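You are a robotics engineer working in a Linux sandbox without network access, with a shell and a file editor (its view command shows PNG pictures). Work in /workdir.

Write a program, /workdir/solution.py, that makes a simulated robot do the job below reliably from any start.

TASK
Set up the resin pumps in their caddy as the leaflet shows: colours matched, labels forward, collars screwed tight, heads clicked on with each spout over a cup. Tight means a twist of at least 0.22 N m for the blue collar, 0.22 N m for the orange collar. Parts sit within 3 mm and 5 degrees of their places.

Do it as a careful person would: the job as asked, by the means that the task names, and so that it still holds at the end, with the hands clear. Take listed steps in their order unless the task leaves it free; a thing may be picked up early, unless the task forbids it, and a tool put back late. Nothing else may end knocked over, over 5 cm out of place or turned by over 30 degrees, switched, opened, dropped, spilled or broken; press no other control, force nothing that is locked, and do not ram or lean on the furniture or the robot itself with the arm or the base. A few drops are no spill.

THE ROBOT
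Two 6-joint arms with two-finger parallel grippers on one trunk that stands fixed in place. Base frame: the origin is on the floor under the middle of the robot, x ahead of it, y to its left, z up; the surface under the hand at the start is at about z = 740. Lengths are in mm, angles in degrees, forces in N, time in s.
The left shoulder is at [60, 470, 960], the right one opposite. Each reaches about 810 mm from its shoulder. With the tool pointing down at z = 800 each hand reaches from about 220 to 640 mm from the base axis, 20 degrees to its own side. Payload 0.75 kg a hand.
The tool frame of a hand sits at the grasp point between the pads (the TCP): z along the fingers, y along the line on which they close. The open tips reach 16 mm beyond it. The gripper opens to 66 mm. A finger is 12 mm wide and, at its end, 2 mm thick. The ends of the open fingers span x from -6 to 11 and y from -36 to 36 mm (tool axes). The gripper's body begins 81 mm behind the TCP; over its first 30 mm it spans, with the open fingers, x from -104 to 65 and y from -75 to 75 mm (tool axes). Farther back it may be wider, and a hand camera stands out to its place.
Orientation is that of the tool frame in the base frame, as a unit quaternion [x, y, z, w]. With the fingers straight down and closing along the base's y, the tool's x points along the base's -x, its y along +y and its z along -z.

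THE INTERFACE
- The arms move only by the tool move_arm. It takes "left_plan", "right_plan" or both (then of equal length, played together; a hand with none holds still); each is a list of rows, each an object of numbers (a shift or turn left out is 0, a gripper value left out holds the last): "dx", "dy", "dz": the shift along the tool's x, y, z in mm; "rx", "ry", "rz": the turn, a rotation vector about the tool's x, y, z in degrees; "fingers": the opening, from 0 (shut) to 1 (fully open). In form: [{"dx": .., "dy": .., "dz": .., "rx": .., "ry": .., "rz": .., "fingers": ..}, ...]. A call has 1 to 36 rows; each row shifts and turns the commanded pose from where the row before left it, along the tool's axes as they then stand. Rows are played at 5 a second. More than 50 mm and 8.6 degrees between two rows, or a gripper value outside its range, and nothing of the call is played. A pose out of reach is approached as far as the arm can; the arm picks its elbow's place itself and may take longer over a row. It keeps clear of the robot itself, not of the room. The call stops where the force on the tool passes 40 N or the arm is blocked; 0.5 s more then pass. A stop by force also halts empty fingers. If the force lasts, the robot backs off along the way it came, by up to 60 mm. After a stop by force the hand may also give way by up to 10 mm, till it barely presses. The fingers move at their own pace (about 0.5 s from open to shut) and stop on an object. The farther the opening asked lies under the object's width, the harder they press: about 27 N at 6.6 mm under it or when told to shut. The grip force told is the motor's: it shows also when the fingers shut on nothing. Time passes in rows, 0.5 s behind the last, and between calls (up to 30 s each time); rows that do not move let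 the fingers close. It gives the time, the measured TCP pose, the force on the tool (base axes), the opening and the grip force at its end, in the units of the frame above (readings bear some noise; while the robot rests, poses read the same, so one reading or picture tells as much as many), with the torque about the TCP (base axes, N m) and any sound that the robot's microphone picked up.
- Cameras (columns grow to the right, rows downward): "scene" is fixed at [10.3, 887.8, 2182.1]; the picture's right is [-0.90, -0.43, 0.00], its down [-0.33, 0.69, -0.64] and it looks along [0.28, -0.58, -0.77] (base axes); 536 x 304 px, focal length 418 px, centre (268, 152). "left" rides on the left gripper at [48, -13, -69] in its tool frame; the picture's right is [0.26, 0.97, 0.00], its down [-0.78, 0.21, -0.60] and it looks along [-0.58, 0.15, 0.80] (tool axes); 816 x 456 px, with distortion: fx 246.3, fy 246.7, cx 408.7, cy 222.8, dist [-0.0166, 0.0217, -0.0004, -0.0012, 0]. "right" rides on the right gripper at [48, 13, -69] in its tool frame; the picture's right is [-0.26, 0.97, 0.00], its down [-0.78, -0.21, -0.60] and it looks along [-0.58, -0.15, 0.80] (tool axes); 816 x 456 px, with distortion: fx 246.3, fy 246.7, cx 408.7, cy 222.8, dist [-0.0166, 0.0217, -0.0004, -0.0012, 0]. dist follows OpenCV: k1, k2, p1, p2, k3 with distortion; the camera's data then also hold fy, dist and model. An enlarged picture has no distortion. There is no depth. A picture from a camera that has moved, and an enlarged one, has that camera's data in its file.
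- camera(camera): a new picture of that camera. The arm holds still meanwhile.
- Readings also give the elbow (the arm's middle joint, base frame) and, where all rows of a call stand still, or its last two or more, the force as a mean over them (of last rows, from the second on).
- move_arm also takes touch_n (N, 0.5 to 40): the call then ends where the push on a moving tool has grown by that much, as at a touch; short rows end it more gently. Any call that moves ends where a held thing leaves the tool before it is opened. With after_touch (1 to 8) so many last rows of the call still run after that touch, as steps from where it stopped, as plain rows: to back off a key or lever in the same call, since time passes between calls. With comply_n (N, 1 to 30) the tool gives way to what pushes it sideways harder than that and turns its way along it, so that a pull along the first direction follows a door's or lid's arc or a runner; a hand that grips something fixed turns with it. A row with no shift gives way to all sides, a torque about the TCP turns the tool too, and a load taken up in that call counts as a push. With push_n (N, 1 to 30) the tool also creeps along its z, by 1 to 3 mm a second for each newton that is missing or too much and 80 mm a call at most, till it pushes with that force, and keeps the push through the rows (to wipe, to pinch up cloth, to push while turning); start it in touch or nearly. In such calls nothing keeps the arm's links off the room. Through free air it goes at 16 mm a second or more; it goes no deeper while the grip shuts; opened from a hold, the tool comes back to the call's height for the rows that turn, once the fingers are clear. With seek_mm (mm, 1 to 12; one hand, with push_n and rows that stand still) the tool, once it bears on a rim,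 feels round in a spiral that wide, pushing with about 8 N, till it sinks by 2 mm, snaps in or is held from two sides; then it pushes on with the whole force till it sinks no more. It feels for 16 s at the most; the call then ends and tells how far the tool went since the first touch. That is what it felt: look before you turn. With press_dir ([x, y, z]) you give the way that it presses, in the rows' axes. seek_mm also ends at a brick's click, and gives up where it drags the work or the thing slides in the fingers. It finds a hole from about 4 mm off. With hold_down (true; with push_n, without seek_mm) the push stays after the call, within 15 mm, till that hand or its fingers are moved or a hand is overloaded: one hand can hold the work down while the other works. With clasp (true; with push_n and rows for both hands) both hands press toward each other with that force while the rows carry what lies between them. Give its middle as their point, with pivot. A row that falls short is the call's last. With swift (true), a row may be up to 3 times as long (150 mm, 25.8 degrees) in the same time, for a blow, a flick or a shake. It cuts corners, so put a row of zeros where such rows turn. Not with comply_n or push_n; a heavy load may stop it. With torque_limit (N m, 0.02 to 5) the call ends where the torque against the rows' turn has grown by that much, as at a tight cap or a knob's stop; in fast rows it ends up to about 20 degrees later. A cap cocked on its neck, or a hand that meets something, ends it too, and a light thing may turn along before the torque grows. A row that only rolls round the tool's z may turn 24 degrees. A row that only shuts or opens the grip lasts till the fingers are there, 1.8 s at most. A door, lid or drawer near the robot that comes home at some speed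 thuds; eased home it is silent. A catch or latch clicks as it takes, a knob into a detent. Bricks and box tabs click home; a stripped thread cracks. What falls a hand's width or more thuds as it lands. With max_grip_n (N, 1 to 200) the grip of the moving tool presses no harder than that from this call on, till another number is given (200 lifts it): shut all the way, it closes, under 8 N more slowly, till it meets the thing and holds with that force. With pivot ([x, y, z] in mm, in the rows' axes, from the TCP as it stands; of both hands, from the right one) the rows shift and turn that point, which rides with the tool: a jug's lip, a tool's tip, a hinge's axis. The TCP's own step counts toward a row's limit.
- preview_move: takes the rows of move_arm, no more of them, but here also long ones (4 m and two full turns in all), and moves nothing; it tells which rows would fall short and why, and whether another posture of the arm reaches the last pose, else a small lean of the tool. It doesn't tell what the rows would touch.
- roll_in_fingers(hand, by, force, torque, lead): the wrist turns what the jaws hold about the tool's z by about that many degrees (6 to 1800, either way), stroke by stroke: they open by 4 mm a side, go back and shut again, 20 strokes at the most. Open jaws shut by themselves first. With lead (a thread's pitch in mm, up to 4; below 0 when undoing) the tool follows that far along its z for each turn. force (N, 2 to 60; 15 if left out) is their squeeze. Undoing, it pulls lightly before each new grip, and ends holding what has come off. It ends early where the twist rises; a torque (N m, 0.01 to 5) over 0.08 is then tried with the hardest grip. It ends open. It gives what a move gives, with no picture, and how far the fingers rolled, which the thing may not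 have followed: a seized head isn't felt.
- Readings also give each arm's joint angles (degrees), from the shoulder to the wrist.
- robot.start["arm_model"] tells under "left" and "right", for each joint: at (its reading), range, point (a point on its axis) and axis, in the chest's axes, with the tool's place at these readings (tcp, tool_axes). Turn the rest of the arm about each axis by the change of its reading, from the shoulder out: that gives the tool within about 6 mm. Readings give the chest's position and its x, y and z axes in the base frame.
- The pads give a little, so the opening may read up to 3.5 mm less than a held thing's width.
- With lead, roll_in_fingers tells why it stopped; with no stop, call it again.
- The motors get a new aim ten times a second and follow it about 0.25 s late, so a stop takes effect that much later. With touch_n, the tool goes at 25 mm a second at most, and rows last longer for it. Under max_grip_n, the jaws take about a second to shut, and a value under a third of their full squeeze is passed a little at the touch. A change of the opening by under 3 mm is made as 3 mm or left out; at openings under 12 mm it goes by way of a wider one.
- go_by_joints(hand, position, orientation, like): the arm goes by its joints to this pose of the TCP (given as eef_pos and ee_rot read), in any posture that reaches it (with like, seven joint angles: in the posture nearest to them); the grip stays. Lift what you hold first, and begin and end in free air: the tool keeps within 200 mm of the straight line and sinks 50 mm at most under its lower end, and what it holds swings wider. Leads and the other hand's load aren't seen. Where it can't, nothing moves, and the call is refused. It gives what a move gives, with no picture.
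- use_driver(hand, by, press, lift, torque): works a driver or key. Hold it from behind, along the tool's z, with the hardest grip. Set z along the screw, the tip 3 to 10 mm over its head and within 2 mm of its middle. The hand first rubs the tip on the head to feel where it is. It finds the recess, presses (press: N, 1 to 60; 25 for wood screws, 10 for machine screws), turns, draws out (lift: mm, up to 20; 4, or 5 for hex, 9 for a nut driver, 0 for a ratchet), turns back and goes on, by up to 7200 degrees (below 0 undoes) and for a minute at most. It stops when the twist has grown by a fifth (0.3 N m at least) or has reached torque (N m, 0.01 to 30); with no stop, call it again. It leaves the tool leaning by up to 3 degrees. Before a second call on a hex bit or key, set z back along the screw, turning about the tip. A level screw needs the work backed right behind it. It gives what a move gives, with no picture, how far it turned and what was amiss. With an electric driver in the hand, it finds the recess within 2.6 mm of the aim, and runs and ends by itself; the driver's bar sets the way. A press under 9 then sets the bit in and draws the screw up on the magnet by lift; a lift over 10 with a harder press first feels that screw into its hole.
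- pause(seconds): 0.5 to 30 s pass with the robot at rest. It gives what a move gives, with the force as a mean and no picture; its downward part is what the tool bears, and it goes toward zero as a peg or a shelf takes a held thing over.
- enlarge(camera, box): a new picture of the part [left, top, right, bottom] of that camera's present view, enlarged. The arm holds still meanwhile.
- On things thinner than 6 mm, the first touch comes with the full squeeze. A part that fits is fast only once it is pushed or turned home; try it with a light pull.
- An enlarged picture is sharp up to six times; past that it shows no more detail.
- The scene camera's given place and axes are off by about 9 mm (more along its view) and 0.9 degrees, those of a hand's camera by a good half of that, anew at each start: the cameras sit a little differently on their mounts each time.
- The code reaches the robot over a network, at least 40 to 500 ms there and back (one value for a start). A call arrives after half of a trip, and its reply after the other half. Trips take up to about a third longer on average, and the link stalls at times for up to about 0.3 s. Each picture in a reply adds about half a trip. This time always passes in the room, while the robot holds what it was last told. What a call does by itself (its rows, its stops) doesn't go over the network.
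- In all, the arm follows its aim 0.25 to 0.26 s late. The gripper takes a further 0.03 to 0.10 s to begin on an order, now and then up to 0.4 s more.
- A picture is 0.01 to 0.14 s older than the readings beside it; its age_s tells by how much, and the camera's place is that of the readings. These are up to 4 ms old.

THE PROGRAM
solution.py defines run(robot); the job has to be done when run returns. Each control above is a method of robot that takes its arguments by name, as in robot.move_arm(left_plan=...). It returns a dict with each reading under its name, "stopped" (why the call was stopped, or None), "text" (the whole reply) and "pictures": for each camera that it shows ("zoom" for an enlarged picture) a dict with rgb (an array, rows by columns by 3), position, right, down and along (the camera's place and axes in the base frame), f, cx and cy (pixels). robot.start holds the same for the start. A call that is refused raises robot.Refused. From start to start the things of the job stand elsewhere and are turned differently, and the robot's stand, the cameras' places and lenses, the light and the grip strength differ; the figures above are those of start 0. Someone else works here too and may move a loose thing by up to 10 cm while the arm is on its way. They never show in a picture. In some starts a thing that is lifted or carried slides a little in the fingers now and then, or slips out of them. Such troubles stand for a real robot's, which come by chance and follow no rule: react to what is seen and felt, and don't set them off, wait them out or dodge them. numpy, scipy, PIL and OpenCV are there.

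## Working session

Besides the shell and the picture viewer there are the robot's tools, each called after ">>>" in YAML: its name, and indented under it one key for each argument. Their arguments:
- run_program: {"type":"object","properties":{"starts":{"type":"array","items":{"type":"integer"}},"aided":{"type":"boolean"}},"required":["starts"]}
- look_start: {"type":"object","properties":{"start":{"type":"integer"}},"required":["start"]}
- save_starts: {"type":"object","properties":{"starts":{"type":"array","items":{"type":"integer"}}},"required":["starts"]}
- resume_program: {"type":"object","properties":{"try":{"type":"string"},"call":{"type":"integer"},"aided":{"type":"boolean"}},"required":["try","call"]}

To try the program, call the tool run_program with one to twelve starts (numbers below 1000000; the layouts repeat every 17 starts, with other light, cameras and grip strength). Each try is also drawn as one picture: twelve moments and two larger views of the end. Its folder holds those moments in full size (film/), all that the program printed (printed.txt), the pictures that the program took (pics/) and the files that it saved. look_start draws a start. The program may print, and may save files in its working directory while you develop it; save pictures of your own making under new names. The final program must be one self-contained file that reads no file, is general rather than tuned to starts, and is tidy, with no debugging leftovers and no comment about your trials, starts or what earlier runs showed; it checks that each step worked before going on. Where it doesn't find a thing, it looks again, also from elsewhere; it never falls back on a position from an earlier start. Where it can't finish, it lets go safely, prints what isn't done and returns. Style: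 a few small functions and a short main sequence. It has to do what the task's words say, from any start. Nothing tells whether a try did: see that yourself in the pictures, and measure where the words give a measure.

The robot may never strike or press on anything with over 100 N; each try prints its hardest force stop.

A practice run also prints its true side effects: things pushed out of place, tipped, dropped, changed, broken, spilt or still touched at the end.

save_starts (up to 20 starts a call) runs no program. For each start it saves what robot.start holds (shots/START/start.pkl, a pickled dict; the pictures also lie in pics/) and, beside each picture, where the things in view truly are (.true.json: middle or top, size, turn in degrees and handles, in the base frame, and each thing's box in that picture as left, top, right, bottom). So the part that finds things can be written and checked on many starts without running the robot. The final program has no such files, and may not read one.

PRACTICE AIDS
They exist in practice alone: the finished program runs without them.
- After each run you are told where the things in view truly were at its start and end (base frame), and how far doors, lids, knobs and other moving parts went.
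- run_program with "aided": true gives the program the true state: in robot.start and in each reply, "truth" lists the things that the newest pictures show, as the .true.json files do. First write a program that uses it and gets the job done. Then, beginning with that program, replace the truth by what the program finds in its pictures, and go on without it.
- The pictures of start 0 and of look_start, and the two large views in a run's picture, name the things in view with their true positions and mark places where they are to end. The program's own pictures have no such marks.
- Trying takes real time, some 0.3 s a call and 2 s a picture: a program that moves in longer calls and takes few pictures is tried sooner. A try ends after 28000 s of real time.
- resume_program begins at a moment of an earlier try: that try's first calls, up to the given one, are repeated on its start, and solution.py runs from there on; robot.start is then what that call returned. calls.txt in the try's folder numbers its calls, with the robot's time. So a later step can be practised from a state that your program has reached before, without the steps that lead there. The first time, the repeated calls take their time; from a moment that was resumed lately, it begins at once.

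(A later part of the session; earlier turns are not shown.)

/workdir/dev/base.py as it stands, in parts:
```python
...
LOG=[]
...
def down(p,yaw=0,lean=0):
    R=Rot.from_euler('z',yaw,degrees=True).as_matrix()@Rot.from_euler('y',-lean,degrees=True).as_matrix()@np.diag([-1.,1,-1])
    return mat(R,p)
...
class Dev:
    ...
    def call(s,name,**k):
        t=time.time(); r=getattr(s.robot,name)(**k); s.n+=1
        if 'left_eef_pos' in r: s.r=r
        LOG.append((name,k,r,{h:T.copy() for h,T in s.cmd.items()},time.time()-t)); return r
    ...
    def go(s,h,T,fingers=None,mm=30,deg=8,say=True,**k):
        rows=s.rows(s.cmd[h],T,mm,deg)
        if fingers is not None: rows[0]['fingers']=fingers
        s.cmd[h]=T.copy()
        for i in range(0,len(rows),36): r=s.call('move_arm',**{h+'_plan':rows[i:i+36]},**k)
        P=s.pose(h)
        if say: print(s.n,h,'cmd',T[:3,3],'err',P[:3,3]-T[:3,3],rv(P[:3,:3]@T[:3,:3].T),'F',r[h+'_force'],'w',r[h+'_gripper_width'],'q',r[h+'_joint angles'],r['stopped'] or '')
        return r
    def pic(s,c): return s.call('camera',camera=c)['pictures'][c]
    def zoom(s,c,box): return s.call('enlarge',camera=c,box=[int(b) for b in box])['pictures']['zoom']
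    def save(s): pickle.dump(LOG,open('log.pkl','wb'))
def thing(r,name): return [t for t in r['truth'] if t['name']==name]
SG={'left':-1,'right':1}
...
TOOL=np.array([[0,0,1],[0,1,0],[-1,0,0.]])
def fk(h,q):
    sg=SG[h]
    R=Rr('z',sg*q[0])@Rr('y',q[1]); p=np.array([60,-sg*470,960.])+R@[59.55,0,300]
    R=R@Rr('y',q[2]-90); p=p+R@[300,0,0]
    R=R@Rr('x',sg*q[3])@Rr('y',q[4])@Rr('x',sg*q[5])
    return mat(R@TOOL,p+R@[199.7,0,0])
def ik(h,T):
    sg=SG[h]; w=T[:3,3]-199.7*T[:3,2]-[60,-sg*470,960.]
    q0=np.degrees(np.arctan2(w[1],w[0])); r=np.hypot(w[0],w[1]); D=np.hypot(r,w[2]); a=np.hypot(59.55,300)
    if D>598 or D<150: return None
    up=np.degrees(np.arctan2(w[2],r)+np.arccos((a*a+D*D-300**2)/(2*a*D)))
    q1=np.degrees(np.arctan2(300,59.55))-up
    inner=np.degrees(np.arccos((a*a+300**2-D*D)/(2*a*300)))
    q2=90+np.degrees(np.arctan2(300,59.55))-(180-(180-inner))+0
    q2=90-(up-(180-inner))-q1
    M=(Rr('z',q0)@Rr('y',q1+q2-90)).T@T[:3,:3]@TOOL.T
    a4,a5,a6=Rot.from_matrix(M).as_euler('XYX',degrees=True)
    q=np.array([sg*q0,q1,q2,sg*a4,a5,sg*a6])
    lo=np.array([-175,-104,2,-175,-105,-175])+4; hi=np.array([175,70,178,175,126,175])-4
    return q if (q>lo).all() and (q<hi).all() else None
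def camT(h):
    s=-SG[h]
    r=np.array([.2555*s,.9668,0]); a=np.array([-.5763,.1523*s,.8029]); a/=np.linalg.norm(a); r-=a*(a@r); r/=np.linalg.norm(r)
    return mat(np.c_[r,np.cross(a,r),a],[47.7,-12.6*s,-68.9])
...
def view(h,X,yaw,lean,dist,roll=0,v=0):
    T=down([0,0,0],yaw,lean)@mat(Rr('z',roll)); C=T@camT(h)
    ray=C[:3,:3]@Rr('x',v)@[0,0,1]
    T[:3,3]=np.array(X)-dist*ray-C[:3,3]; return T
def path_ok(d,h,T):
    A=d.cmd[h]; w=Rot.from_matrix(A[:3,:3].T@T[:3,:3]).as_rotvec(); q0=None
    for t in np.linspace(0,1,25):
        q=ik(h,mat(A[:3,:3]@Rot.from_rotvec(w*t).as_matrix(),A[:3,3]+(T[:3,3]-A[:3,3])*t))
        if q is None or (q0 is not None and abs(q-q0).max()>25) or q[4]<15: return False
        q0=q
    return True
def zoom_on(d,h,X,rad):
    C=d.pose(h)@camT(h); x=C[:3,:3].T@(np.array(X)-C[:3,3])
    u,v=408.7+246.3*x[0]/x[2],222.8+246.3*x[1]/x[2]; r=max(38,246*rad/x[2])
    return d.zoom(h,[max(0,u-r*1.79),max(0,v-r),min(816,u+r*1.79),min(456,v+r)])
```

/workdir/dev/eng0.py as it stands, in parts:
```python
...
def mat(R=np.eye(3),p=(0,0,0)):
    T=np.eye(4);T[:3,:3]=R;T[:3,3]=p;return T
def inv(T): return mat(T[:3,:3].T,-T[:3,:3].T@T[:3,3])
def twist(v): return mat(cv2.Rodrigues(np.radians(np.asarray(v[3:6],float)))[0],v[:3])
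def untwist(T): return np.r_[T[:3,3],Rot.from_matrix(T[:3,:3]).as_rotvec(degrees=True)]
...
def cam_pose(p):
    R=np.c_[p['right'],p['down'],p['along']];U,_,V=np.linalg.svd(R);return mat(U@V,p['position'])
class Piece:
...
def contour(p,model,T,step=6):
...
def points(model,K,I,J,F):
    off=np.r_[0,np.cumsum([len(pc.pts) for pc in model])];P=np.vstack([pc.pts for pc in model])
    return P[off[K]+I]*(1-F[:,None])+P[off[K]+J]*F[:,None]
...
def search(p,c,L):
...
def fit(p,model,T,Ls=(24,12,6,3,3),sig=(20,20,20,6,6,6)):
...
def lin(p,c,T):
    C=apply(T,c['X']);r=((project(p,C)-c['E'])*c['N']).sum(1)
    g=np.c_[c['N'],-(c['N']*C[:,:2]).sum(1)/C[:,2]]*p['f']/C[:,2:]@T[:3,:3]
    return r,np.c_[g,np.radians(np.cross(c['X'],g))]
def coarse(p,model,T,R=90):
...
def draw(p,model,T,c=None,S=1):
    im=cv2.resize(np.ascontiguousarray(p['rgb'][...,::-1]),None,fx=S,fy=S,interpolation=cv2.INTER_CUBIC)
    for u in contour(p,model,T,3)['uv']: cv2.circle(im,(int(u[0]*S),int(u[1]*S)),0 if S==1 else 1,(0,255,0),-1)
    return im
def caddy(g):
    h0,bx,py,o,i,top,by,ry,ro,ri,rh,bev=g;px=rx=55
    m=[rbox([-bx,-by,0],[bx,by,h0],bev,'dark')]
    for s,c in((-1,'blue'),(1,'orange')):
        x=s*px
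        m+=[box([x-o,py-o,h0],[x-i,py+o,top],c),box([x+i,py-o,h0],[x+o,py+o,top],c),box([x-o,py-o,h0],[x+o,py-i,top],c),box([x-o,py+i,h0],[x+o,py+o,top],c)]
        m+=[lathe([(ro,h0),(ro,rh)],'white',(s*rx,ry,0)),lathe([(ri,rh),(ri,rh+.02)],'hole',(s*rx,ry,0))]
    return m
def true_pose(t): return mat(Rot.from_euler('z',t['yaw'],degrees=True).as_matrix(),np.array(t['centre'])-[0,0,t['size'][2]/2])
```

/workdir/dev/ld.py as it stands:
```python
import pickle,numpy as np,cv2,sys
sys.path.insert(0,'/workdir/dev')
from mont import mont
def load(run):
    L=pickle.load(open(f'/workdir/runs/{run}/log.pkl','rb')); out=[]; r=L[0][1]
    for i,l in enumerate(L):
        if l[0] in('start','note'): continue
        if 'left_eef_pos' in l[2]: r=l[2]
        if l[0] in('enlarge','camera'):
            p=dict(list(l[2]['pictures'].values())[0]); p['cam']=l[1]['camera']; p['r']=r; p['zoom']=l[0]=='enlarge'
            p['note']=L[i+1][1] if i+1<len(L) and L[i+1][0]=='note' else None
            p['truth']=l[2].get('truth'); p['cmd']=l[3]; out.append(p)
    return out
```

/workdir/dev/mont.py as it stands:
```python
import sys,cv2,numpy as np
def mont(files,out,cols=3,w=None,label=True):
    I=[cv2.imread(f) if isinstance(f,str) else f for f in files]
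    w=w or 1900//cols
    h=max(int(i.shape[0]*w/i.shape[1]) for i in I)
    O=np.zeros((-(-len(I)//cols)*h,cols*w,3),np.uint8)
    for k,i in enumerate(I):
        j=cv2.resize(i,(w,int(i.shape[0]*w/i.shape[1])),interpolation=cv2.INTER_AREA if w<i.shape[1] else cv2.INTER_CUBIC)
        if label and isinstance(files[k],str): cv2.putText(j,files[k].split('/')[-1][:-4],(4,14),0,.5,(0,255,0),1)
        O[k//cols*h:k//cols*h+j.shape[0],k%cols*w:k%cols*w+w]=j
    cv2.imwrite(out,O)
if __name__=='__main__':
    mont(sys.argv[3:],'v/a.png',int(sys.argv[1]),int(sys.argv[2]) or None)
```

```bash
cd /workdir
cat dev/base.py > solution.py; cat >> solution.py <<'E'
def run(robot):
    d=Dev(robot)
    rng=np.random.default_rng(1)
    d.go('left',down([250,500,1050]),say=False)
    d.go('right',down([250,-500,1050]),say=False)
    TR=d.call('camera',camera='scene')
    cad=thing(TR,'pump caddy')[0]['centre']
    for h in('right','left'):
        n=0
        while n<12:
            T=view(h,cad,rng.uniform(-30,70)*SG[h],rng.uniform(-25,35),rng.uniform(250,400),rng.uniform(-70,70),rng.uniform(0,15))
            if T[2,3]<955 or not path_ok(d,h,T): continue
            d.go(h,T,say=False); d.call('pause',seconds=.5); zoom_on(d,h,cad,130); n+=1; LOG.append(('note','caddy'))
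        d.go(h,down([280,-SG[h]*350,1000],SG[h]*30),say=False)
    G=np.array([330,-120,930.])
    d.go('left',view('left',G+[0,0,90],-80,53,330),say=False)
    for yaw in(-90,-45,10,55,100,145,190):
        d.go('right',down(G,yaw),say=False); d.call('pause',seconds=.5)
        zoom_on(d,'left',G+[0,0,110],150); LOG.append(('note','body'))
        zoom_on(d,'left',G+[0,0,30],60); LOG.append(('note','tips'))
    d.go('right',down(G,100),fingers=0,say=False); d.call('pause',seconds=.5)
    zoom_on(d,'left',G+[0,0,110],150); LOG.append(('note','body'))
    zoom_on(d,'left',G+[0,0,30],60); LOG.append(('note','tips'))
    d.go('right',down(G,10),fingers=1,say=False)
    for f in(1,.75,.5,.25):
        d.go('right',down(G,10),fingers=f,say=False); d.call('pause',seconds=.5); d.zoom('right',[268,120,548,277]); LOG.append(('note','own'))
    d.pic('scene')
    d.save()
E
```

```text
(no output)
```

>>> run_program:
  starts: [14]
  aided: true

```text
start 14: the program ran to its end; ended at 132 s after 124 calls; force stops 0; side effects: none; picture: runs/007_start14/film.png
truly, at the start (base frame, mm): pump caddy middle [564.0, -98.0, 760.0], turned -110.0 degrees; square resin bottle middle [593.0, 119.0, 812.0], turned -13.0 degrees; blue pump middle [605.0, -387.0, 830.0], turned -81.0 degrees; dosing cup middle [407.0, 82.0, 769.0], turned -62.0 degrees; square hardener bottle middle [604.0, 245.0, 812.0], turned 53.0 degrees; orange pump middle [593.0, -308.0, 830.0], turned -81.0 degrees; dosing cup middle [499.0, 251.0, 769.0], turned 75.0 degrees; blue collar middle [544.0, -366.0, 757.0], turned 169.0 degrees; blue pump head middle [619.0, -442.0, 753.0], turned 125.0 degrees; orange collar middle [456.0, -304.0, 757.0], turned -81.0 degrees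; orange pump head middle [463.0, -448.0, 758.0], turned -112.0 degrees; pump board middle [525.0, -359.0, 806.0], turned -81.0 degrees; bottle board middle [505.0, 155.0, 744.0], turned -88.0 degrees
truly, at the end (base frame, mm): pump caddy middle [564.0, -98.0, 760.0], turned -110.0 degrees; square resin bottle middle [593.0, 119.0, 812.0], turned -13.0 degrees; blue pump middle [605.0, -387.0, 830.0], turned -81.0 degrees; dosing cup middle [407.0, 82.0, 769.0], turned -62.0 degrees; square hardener bottle middle [604.0, 245.0, 812.0], turned 53.0 degrees; orange pump middle [593.0, -308.0, 830.0], turned -81.0 degrees; dosing cup middle [499.0, 251.0, 769.0], turned 75.0 degrees; blue collar middle [544.0, -366.0, 757.0], turned 169.0 degrees; blue pump head middle [619.0, -442.0, 753.0], turned 125.0 degrees; orange collar middle [456.0, -304.0, 757.0], turned -81.0 degrees; orange pump head middle [463.0, -448.0, 758.0], turned -112.0 degrees; pump board middle [525.0, -359.0, 806.0], turned -81.0 degrees; bottle board middle [505.0, 155.0, 744.0], turned -88.0 degrees
```

```bash
cd /workdir; python3 -c "
import sys; sys.path.insert(0,'dev')
from ld import *
P=load('007_start14')
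I=[p['rgb'][...,::-1] for p in P if p['note']=='body']
J=[p['rgb'][...,::-1] for p in P if p['note']=='tips']
g=lambda i:(255*(i/255.)**.6).astype(np.uint8)
mont([g(i) for i in [I[0],I[2],I[4],I[6],J[2],J[4],J[6],J[7]]],'v/a.png',2,816)
"
```

```text
(no output)
```

View /workdir/v/a.png

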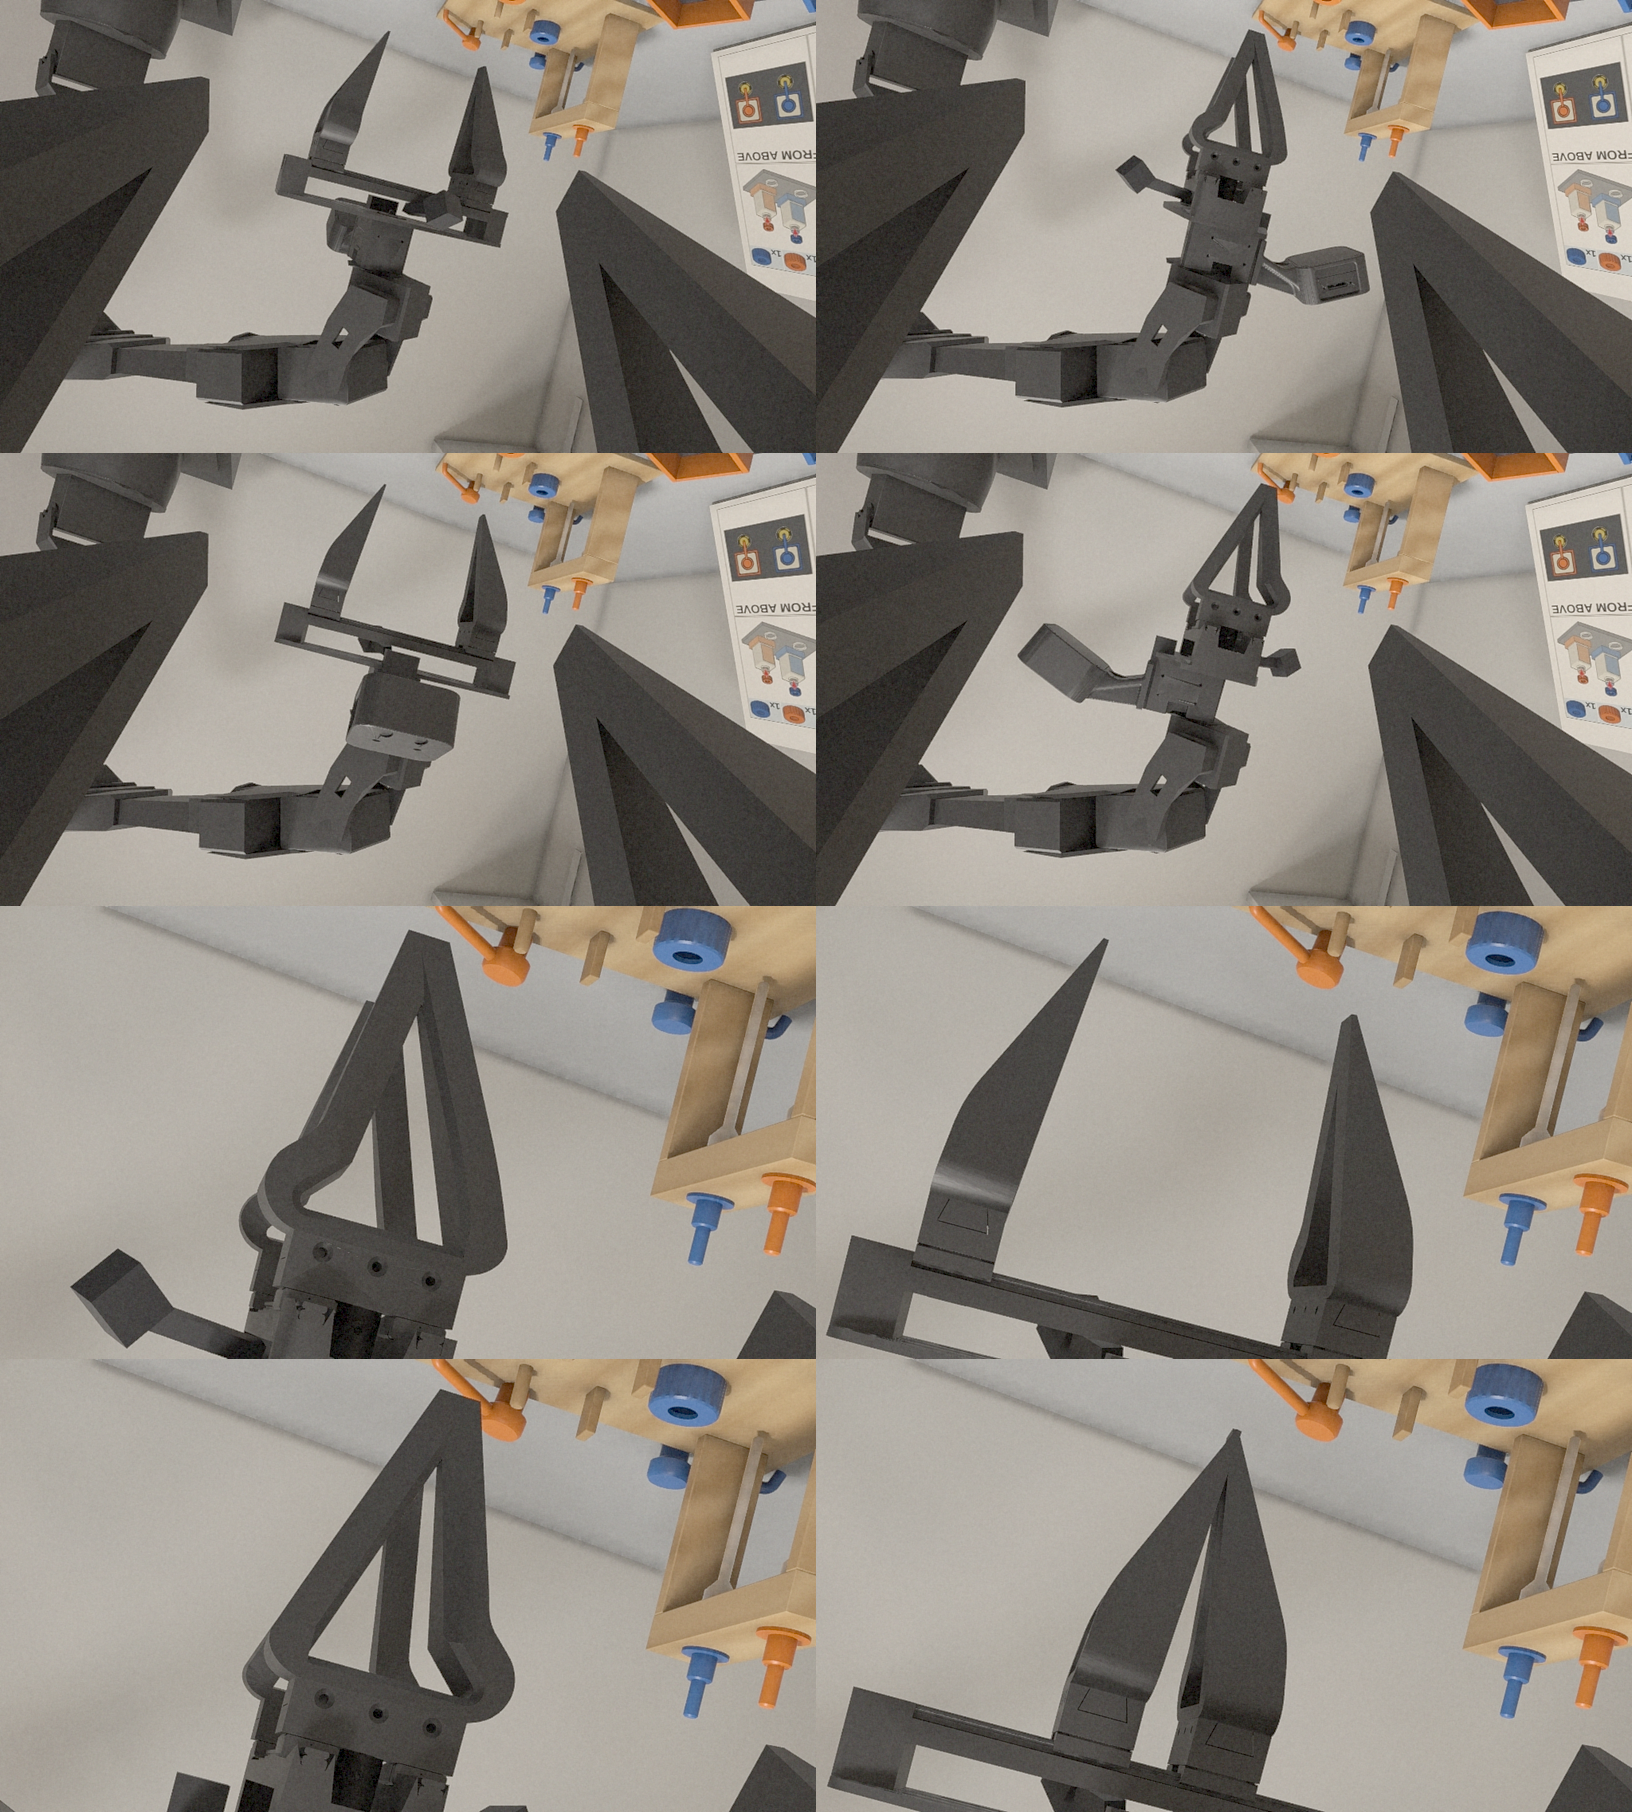

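```bash
cd /workdir/dev; cat > cal.py <<'E'
from eng0 import *
from ld import *
import os
from base import ik,SG,Rr,TOOL,camT,fk
from scipy.optimize import least_squares
np.set_printoptions(precision=2,suppress=True,linewidth=220)
CG=[16,110,28,33.5,28.75,40,75,-34,21,16.4,24,2]
def qof(p,h=None):
    if h and h!=p['cam']: return ik(h,mat(Rot.from_quat(p['r'][h+'_ee_rot']).as_matrix(),p['r'][h+'_eef_pos']))
    return ik(p['cam'],cam_pose(p)@inv(camT(p['cam'])))
def calibrated(run):
    P=load(run);f=f'/workdir/runs/{run}/cal.pkl'
    tp=true_pose([t for p in P if p['truth'] for t in p['truth'] if 'caddy' in t['name']][0]);m=caddy(CG)
    if not os.path.exists(f):
        Q=[p for p in P if p['zoom'] and p['cam']!='scene' and p['note'] in(None,'caddy') and p['f']!=P[-1]['f']]
        if run.startswith('005'): Q+=[P[2]]
        for p in Q:
            p['T'],c=fit(p,m,coarse(p,m,inv(cam_pose(p))@tp));r,J=lin(p,c,p['T']);p['L']=np.linalg.cholesky((J.T*c['w'])@J).T
            if p['cam']!='scene': p['q']=qof(p)
        def res(x):
            o=[]
            for p in Q:
                y=x[:12] if p['cam']=='left' else x[12:24]
                C=cam_pose(p)@twist(x[30:]) if p['cam']=='scene' else fk(p['cam'],p['q']+y[:6])@camT(p['cam'])@twist(y[6:])
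                o+=[p['L']@untwist(inv(p['T'])@inv(C)@tp@twist(x[24:30]))/10]
            a=[3]*6+[5]*3+[.3]*3
            return np.r_[np.ravel(o),x/np.r_[a,a,.4,.4,.1,.01,.01,.3,[8]*3,[.6]*3]]
        s=least_squares(res,np.zeros(36));print(run,s.cost,s.x);pickle.dump(s.x,open(f,'wb'))
    x=pickle.load(open(f,'rb'));X={'left':x[:12],'right':x[12:24]}
    for p in P:
        p['tool']={h:fk(h,qof(p,h)+X[h][:6]) for h in X};p['run']=run
        h=p['cam'];p['C']=cam_pose(p)@twist(x[30:]) if h=='scene' else p['tool'][h]@camT(h)@twist(X[h][6:])
    return P
def shape_fit(P,build,g,sig,reps=4,sel=None,Ls=(16,8,4,3),gs=3):
    g=np.array(g,float);g0=g.copy()
    for p in P: p['T0']=p['T'].copy()
    for rep in range(reps):
        A=np.eye(len(g))/gs**2;b=(g-g0)/gs**2;ws=[]
        for p in P:
            m=build(g,p)
            for L in Ls if rep<2 else Ls[-2:]:
                c=contour(p,m,p['T'])
                if sel: k=sel(c,p);c={a:v[k] for a,v in c.items()}
                off,st=search(p,c,L);c['E']=c['uv']+off[:,None]*c['N'];c['w0']=np.clip(st/.15,0,1)**2
                S=np.diag(1/np.square(sig))*20
                for it in range(4):
                    r,J=lin(p,c,p['T']);w=c['w0']/(1+(r/max(1.5,L/2))**2)**2;e=untwist(inv(p['T0'])@p['T'])
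                    p['T']=p['T']@twist(-np.linalg.solve((J.T*w)@J+S,(J.T*w)@r+S@e))
                if L==Ls[0] and rep<2: keep=c
            c=keep if rep<2 else c
            r,J=lin(p,c,p['T']);w=c['w0']/(1+(r/(8 if rep<2 else 2))**2)**2;e=untwist(inv(p['T0'])@p['T']);ws+=[(c['w0']/(1+r**2)**2).mean()]
            Jg=np.stack([(lin(p,dict(c,X=points(build(g+.01*d,p),c['K'],c['I'],c['J'],c['F'])),p['T'])[0]-r)/.01 for d in np.eye(len(g))],1)
            H=np.linalg.inv((J.T*w)@J+S);B=(Jg.T*w)@J
            A+=((Jg.T*w)@Jg-B@H@B.T)/20;b+=((Jg.T*w)@r-B@H@((J.T*w)@r+S@e))/20
        g=g-np.linalg.solve(A,b);print(g,round(np.mean(ws),2))
    print('  sd',np.sqrt(np.diag(np.linalg.inv(A))));return g
E
cat > t4.py <<'E'
from cal import *
def fingers(g,p):
    xa,xb,y0,t,xc,xd,y1,y2,zt,k=g;w=p['w']/2*(1+k/100)
    return [Piece([[x,s*(w+y),zt] for x in(xa,xb) for y in(y0,y0+t)]+[[x,s*(w+y),-30] for x in(xc,xd) for y in(y1,y2)],'finger') for s in(-1,1)]
Q=[]
for run in('007_start14','005_start14','005_start1','005_start16'):
    P=calibrated(run)
    for p in P:
        if p['note']=='tips': h='right'
        elif p['note']=='own' or (run[2]=='5' and p['f']==P[-1]['f']): h=p['cam']
        else: continue
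        p['w']=p['r'][h+'_gripper_width'];p['T']=inv(p['C'])@p['tool'][h];Q.append(p)
g=shape_fit(Q,fingers,[-6,6,0,2,-21,20,4,23,16,0],[.4,.4,.4,.15,.15,.3],6,lambda c,p:c['X'][:,2]>-22,Ls=(24,12,6,3))
for p in Q: print(p['run'],p['cam'],p['w'],untwist(inv(p['T0'])@p['T']))
mont([draw(p,fingers(g,p),p['T']) for p in Q[0:8:2]+Q[8:30:3]],'/workdir/v/a.png',3,600)
E
python3 t4.py
```

```text
007_start14 9.989662053018236 [-0.51 -0.01  0.04  0.77  0.48  1.43  3.62 -4.74  7.28  0.05 -0.03 -0.06 -0.65  0.1  -0.18  2.38 -1.12 -3.31 -2.01  0.64  4.42 -0.07 -0.04 -0.07 -0.17  0.11 -0.   -0.   -0.    0.19  0.    0.    0.    0.    0.    0.  ]
005_start14 18.623543890969863 [-0.49  0.    0.12  0.7   0.39  1.58  3.32 -4.95  6.89 -0.06 -0.02 -0.05 -0.56 -0.09  0.05  2.29 -1.31 -3.37 -3.32  1.17  5.24  0.11  0.06  0.02 -0.47  0.28 -0.01 -0.   -0.    0.32 -0.52 -1.35 -1.93  0.17 -0.04  0.36]Traceback (most recent call last):
  File "/workdir/dev/t4.py", line 7, in <module>
    P=calibrated(run)
  File "/workdir/dev/cal.py", line 31, in calibrated
    p['tool']={h:fk(h,qof(p,h)+X[h][:6]) for h in X};p['run']=run
                      ~~~~~~~~^~~~~~~~~
TypeError: unsupported operand type(s) for +: 'NoneType' and 'float'
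```

View /workdir/v/a.png

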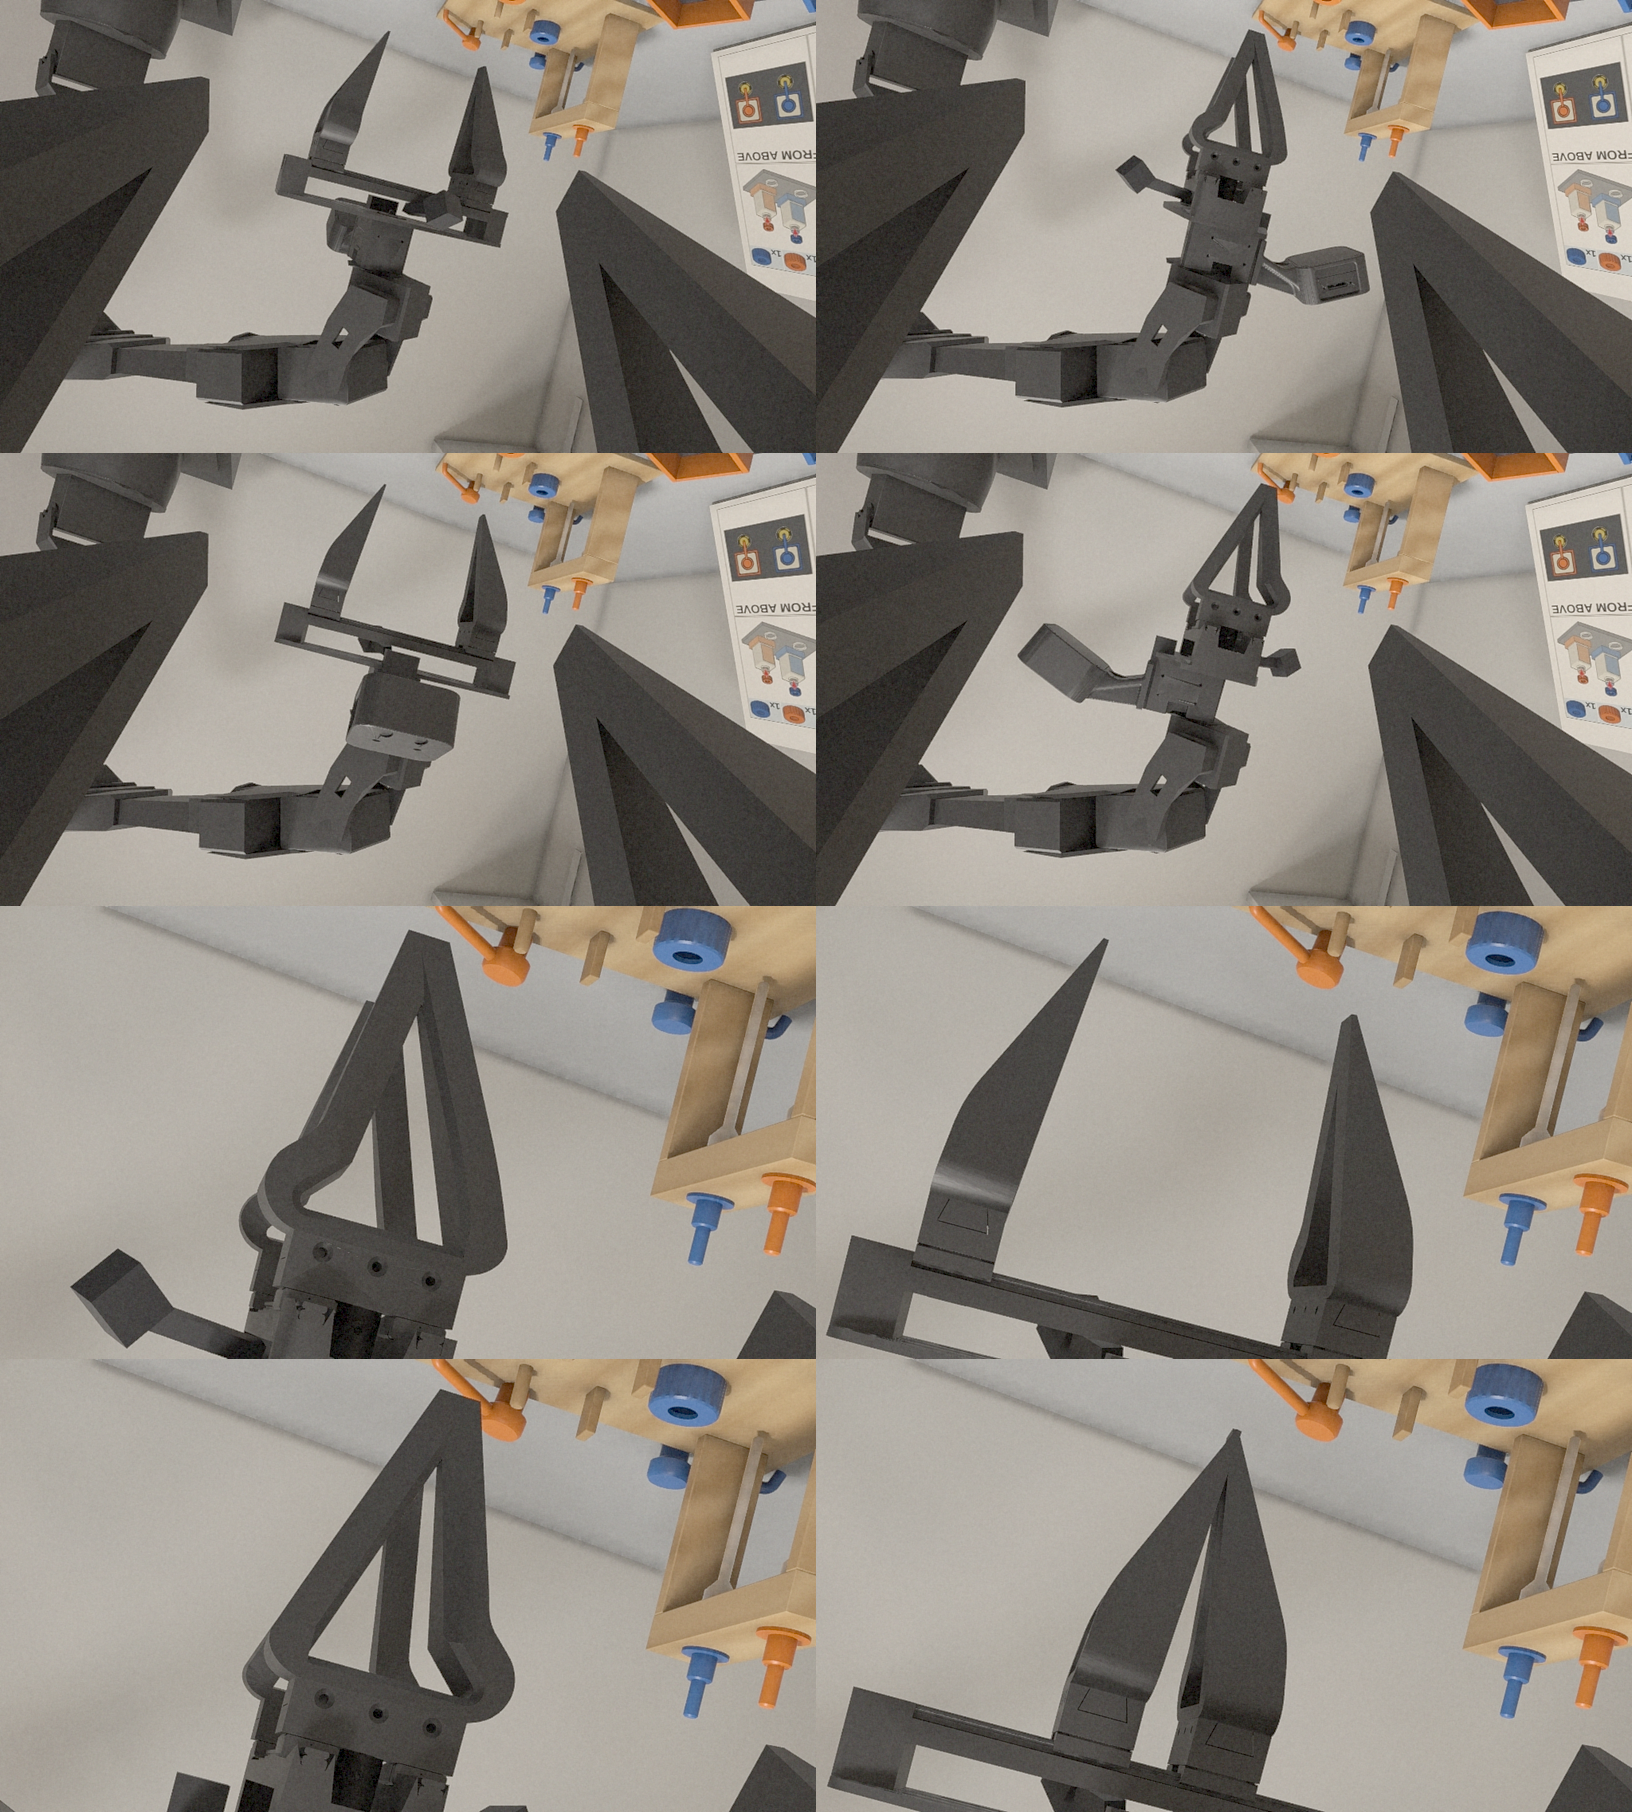

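```bash
cd /workdir/dev; sed -i 's/^def ik(h,T):/def ik(h,T,free=False):/; s/if D>598 or D<150: return None/if not free and (D>598 or D<150): return None/; s/return q if (q>lo)/return q if free or (q>lo)/' base.py; sed -i "s/p\['r'\]\[h+'_eef_pos'\]))/p['r'][h+'_eef_pos']),True)/; s/inv(camT(p\['cam'\])))$/inv(camT(p['cam'])),True)/" cal.py; python3 t4.py
```

```text
005_start1 32.295737041760454 [-0.22  0.01  0.03 -0.6   2.18  2.98  3.81  4.41 -3.45  0.33  0.   -0.05 -1.31 -0.3   0.35  2.81  1.7  -3.54  1.86  1.36 -8.06  0.84  0.26  0.14 -0.03 -0.82  0.    0.   -0.   -0.05  0.94 -2.85 -5.99  0.29  0.08  0.19]
005_start16 13.86108981193393 [-0.21 -0.43  0.37  0.5   0.19 -0.91  1.33  7.1   1.49 -0.28 -0.04 -0.02  0.69  0.09 -0.16 -1.58 -0.26 -0.21  1.18  1.69  4.71 -0.02  0.23  0.17 -0.09 -0.05 -0.    0.    0.    0.19 -1.32 -2.31 -7.42  0.35 -0.23  0.11]
[ -3.55   7.05   0.04   1.17 -20.83  18.9    4.46  22.83  16.28  -0.26] 0.1
[ -2.07   8.08  -0.11   0.99 -19.68  17.94   4.48  22.47  16.77   0.35] 0.13
[ -2.03   8.03  -0.14   1.42 -19.51  17.64   4.54  22.81  17.12   0.37] 0.22
[ -2.15   7.9   -0.11   1.6  -19.52  17.34   4.58  22.94  17.38   0.4 ] 0.31
[ -2.24   7.8   -0.09   1.68 -19.59  17.05   4.6   23.22  17.53   0.37] 0.38
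[ -2.29   7.72  -0.06   1.73 -19.58  16.81   4.62  23.46  17.57   0.22] 0.41
  sd [0.2  0.14 0.08 0.18 0.44 0.16 0.13 0.3  0.29 0.39]
007_start14 left 66.0 [ 0.   -0.32  0.17 -0.02  0.    0.02]
007_start14 left 66.0 [ 0.04 -0.05  0.03 -0.   -0.    0.01]
007_start14 left 66.0 [-0.03  0.   -0.01  0.    0.01 -0.05]
007_start14 left 66.0 [ 0.05  0.06  0.04  0.   -0.   -0.01]
007_start14 left 66.0 [-0.05  0.31  0.16  0.02  0.   -0.01]
007_start14 left 66.0 [ 0.   -0.   -0.    0.01  0.01  0.01]
007_start14 left 66.0 [-0.05  0.    0.01 -0.    0.   -0.01]
007_start14 left 0.0 [-0. -0.  0. -0. -0.  0.]
007_start14 right 66.0 [ 0.15 -0.17 -0.04  0.02  0.   -0.01]
007_start14 right 49.8 [-0.01 -0.09 -0.04  0.    0.    0.01]
007_start14 right 33.0 [ 1.87 -0.12  0.72 -0.05  0.01  0.36]
007_start14 right 16.8 [ 2.48  0.78  0.9   0.03 -0.07 -0.05]
005_start14 right 66.0 [ 0.42  0.84 -0.03 -0.02  0.01 -0.18]
005_start14 right 33.0 [ 0.05  0.19  0.01 -0.01  0.   -0.03]
005_start14 right 0.0 [ 1.75 -0.8   0.64 -0.02 -0.03  0.13]
005_start14 left 66.0 [ 0.01 -0.87 -0.32 -0.03  0.01  0.56]
005_start14 left 33.0 [-0.08 -0.95 -0.17 -0.1   0.04  0.58]
005_start14 left 0.0 [-0.88 -0.82 -0.37 -0.07  0.06  0.11]
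005_start1 right 66.1 [-0.79 -1.12  0.22 -0.04  0.01  0.24]
005_start1 right 32.9 [-0.61 -1.04 -0.24 -0.04  0.05  0.22]
005_start1 right 0.0 [-0.57  0.23 -0.23  0.01  0.01 -0.03]
005_start1 left 66.1 [-1.42  0.39  0.33 -0.03  0.    0.26]
005_start1 left 32.9 [-1.25  0.24 -0.2  -0.03  0.07  0.23]
005_start1 left 0.0 [-1.22 -0.73 -0.48 -0.03  0.04  0.12]
005_start16 right 66.0 [ 0.74  0.29 -0.59  0.04  0.   -0.21]
005_start16 right 33.0 [ 0.59  0.27 -0.26  0.05  0.02 -0.18]
005_start16 right 0.0 [-0.13 -0.12 -0.07 -0.03  0.02  0.04]
005_start16 left 66.0 [-0.8   0.53  0.17  0.05 -0.01 -0.29]
005_start16 left 33.0 [-0.76  0.52 -0.07  0.07  0.04 -0.26]
005_start16 left 0.0 [-0.79 -0.32 -0.27 -0.   -0.    0.03]
```

View /workdir/v/a.png

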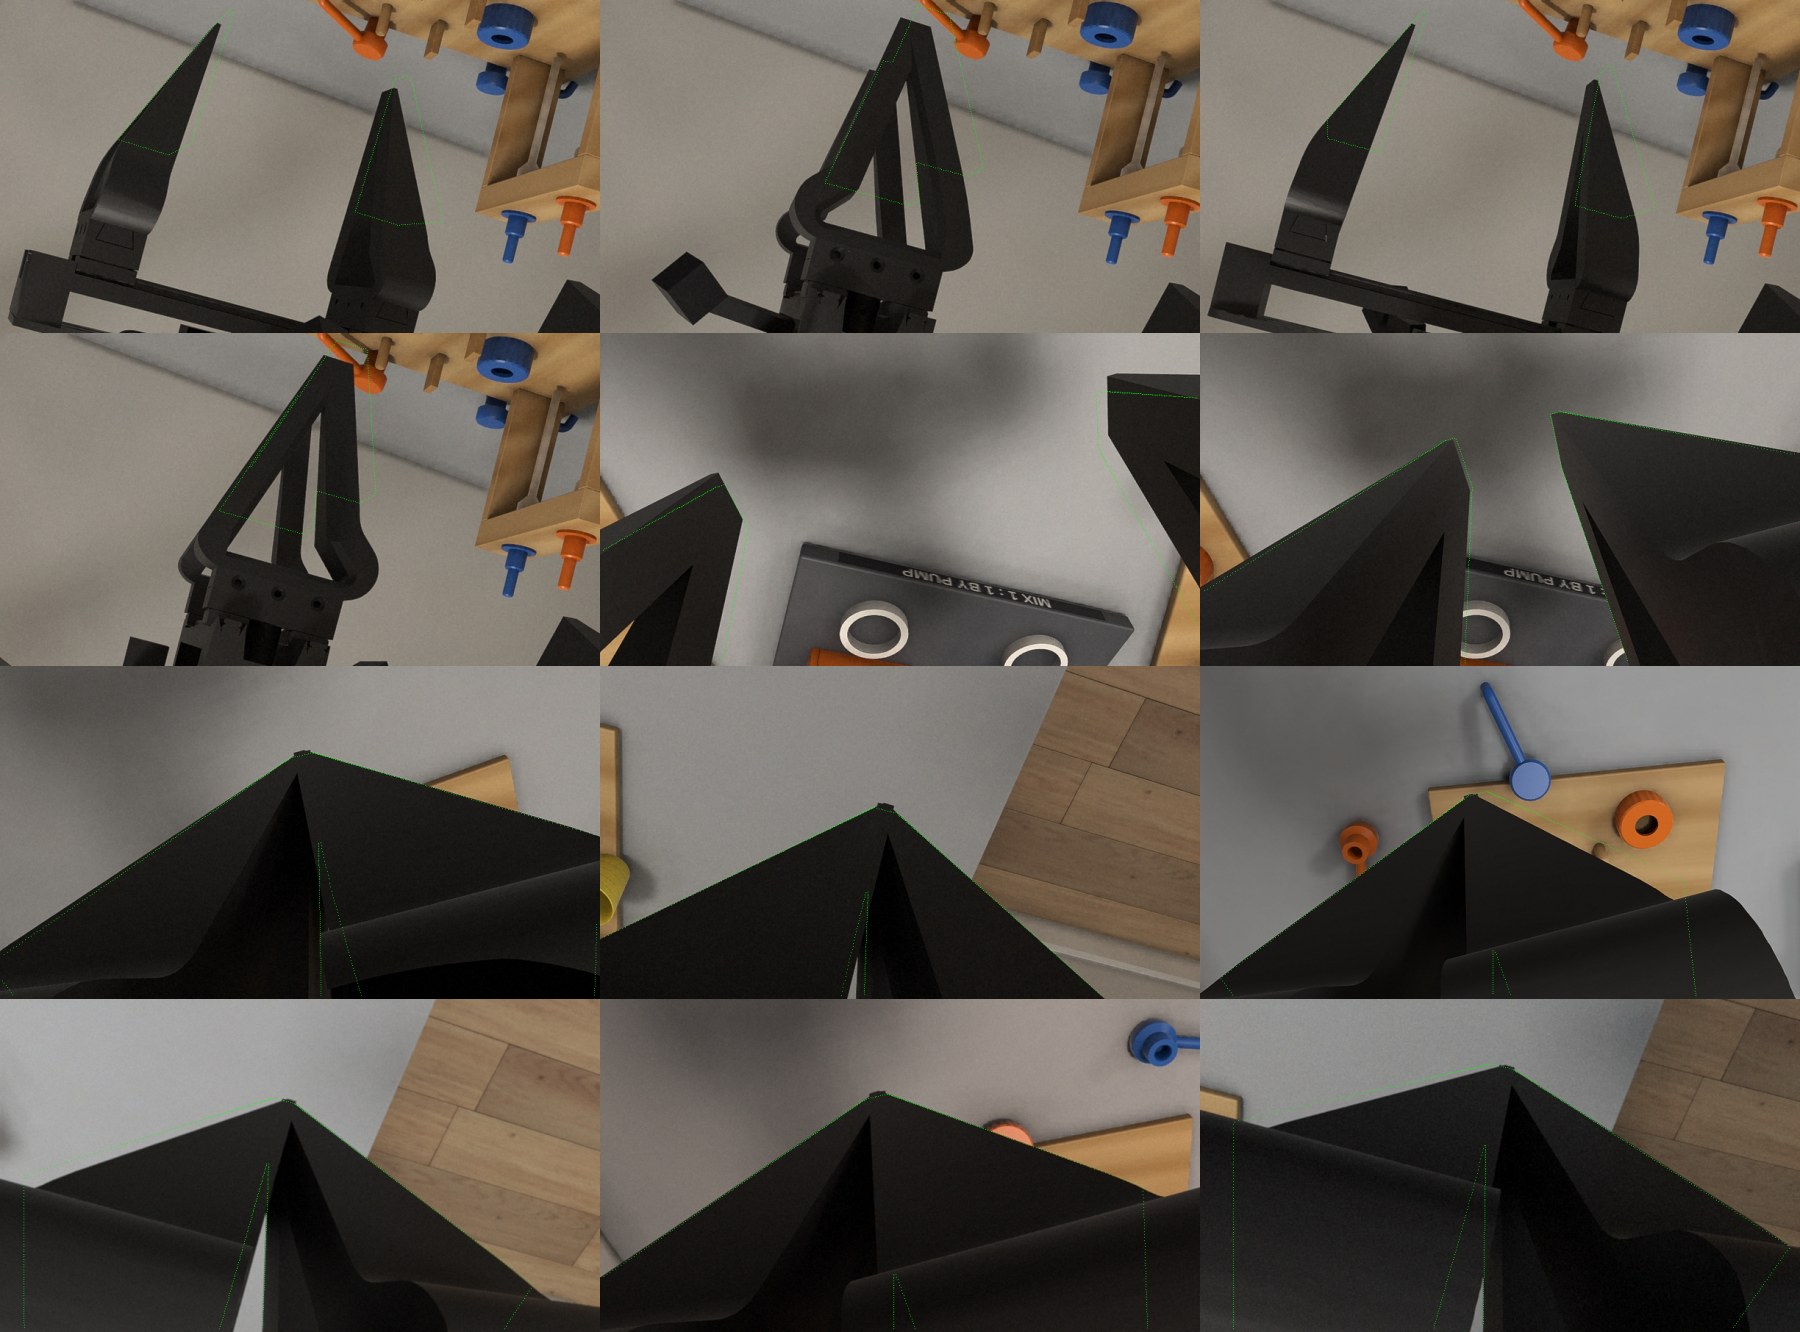

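```bash
cd /workdir/dev; python3 - <<'E'
s=open('t4.py').read()
s=s.replace("xa,xb,y0,t,xc,xd,y1,y2,zt,k=g;w=p['w']/2*(1+k/100)","xw,y0,t,xc,xd,y1,y2=g;w=p['w']/2;zt=16;xa,xb=2.7-xw,2.7+xw")
s=s[:s.index("g=shape_fit")]+"""g=[5,0,1.7,-19.5,17,4.6,23]
Q=[p for p in Q if p['w']>10]
for p in Q:
    if p['note']=='tips': p['T']=coarse(p,fingers(g,p),p['T'],50)
g=shape_fit(Q,fingers,g,[4,4,4,.6,.6,.6],8,lambda c,p:c['X'][:,2]>-22,Ls=(24,12,6,3))
for p in Q: print(p['run'],p['cam'],p['w'],untwist(inv(p['T0'])@p['T']))
mont([draw(p,fingers(g,p),p['T']) for p in Q[0:6:2]+Q[7:30:6]],'/workdir/v/a.png',3,600)
pickle.dump([(p['T'],p['T0']) for p in Q[:7]],open('tips.pkl','wb'))
"""
open('t4.py','w').write(s)
E
python3 t4.py
```

```text
[  4.95  -0.07   1.77 -19.19  16.5    4.67  22.01] 0.57
[  5.02  -0.05   1.67 -19.07  16.85   4.63  21.91] 0.76
[  5.03  -0.04   1.63 -18.91  16.87   4.57  21.95] 0.83
[  5.02  -0.04   1.63 -18.88  16.87   4.56  21.96] 0.83
[  5.02  -0.05   1.63 -18.9   16.86   4.55  21.96] 0.83
[  5.02  -0.05   1.63 -18.88  16.86   4.55  21.95] 0.83
[  5.02  -0.06   1.63 -18.91  16.86   4.55  21.95] 0.83
[  5.02  -0.06   1.64 -18.89  16.86   4.54  21.95] 0.83
  sd [0.06 0.13 0.16 0.33 0.19 0.15 0.34]
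007_start14 left 66.0 [ 0.77 -0.01  0.24 -0.22  0.09 -0.18]
007_start14 left 66.0 [-2.64 -0.74  1.31 -0.45 -0.08 -0.12]
007_start14 left 66.0 [-0.13 -0.51  0.71  0.02 -0.05 -0.51]
007_start14 left 66.0 [-0.95  1.07  0.68 -0.22 -0.17 -0.57]
007_start14 left 66.0 [-0.8  -0.23  1.07  0.34 -0.04 -0.08]
007_start14 left 66.0 [ 1.81  1.01  2.21  0.56  0.21 -0.22]
007_start14 left 66.0 [-0.22 -0.33  0.74  0.08  0.33  0.02]
007_start14 right 66.0 [ 3.85  0.81 -0.89 -0.14 -0.24 -0.01]
007_start14 right 49.8 [ 3.98  0.85 -1.13 -0.14 -0.36 -0.03]
007_start14 right 33.0 [ 3.58  0.84 -1.83 -0.02 -0.08 -0.02]
007_start14 right 16.8 [ 3.92  0.84 -0.92 -0.13 -0.46 -0.13]
005_start14 right 66.0 [ 3.52 -0.44 -0.54 -0.24 -0.11  0.03]
005_start14 right 33.0 [ 3.47 -0.48 -0.31 -0.31 -0.3  -0.08]
005_start14 left 66.0 [ 0.22 -0.97  0.99 -0.21  0.08  0.52]
005_start14 left 33.0 [ 0.11 -0.97  1.25 -0.25  0.03  0.58]
005_start1 right 66.1 [-0.65 -1.17  1.71 -0.19  0.11  0.12]
005_start1 right 32.9 [-0.51 -1.1   1.43 -0.17  0.1   0.02]
005_start1 left 66.1 [-1.47  0.35  2.27  0.02  0.19  0.26]
005_start1 left 32.9 [-1.3   0.28  1.85  0.01  0.25  0.31]
005_start16 right 66.0 [ 0.96  0.26  0.54 -0.1   0.03 -0.3 ]
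005_start16 right 33.0 [ 0.9   0.25  0.69 -0.1  -0.01 -0.36]
005_start16 left 66.0 [-0.69  0.57  1.6   0.25  0.15 -0.22]
005_start16 left 33.0 [-0.73  0.56  1.68  0.25  0.18 -0.16]
```

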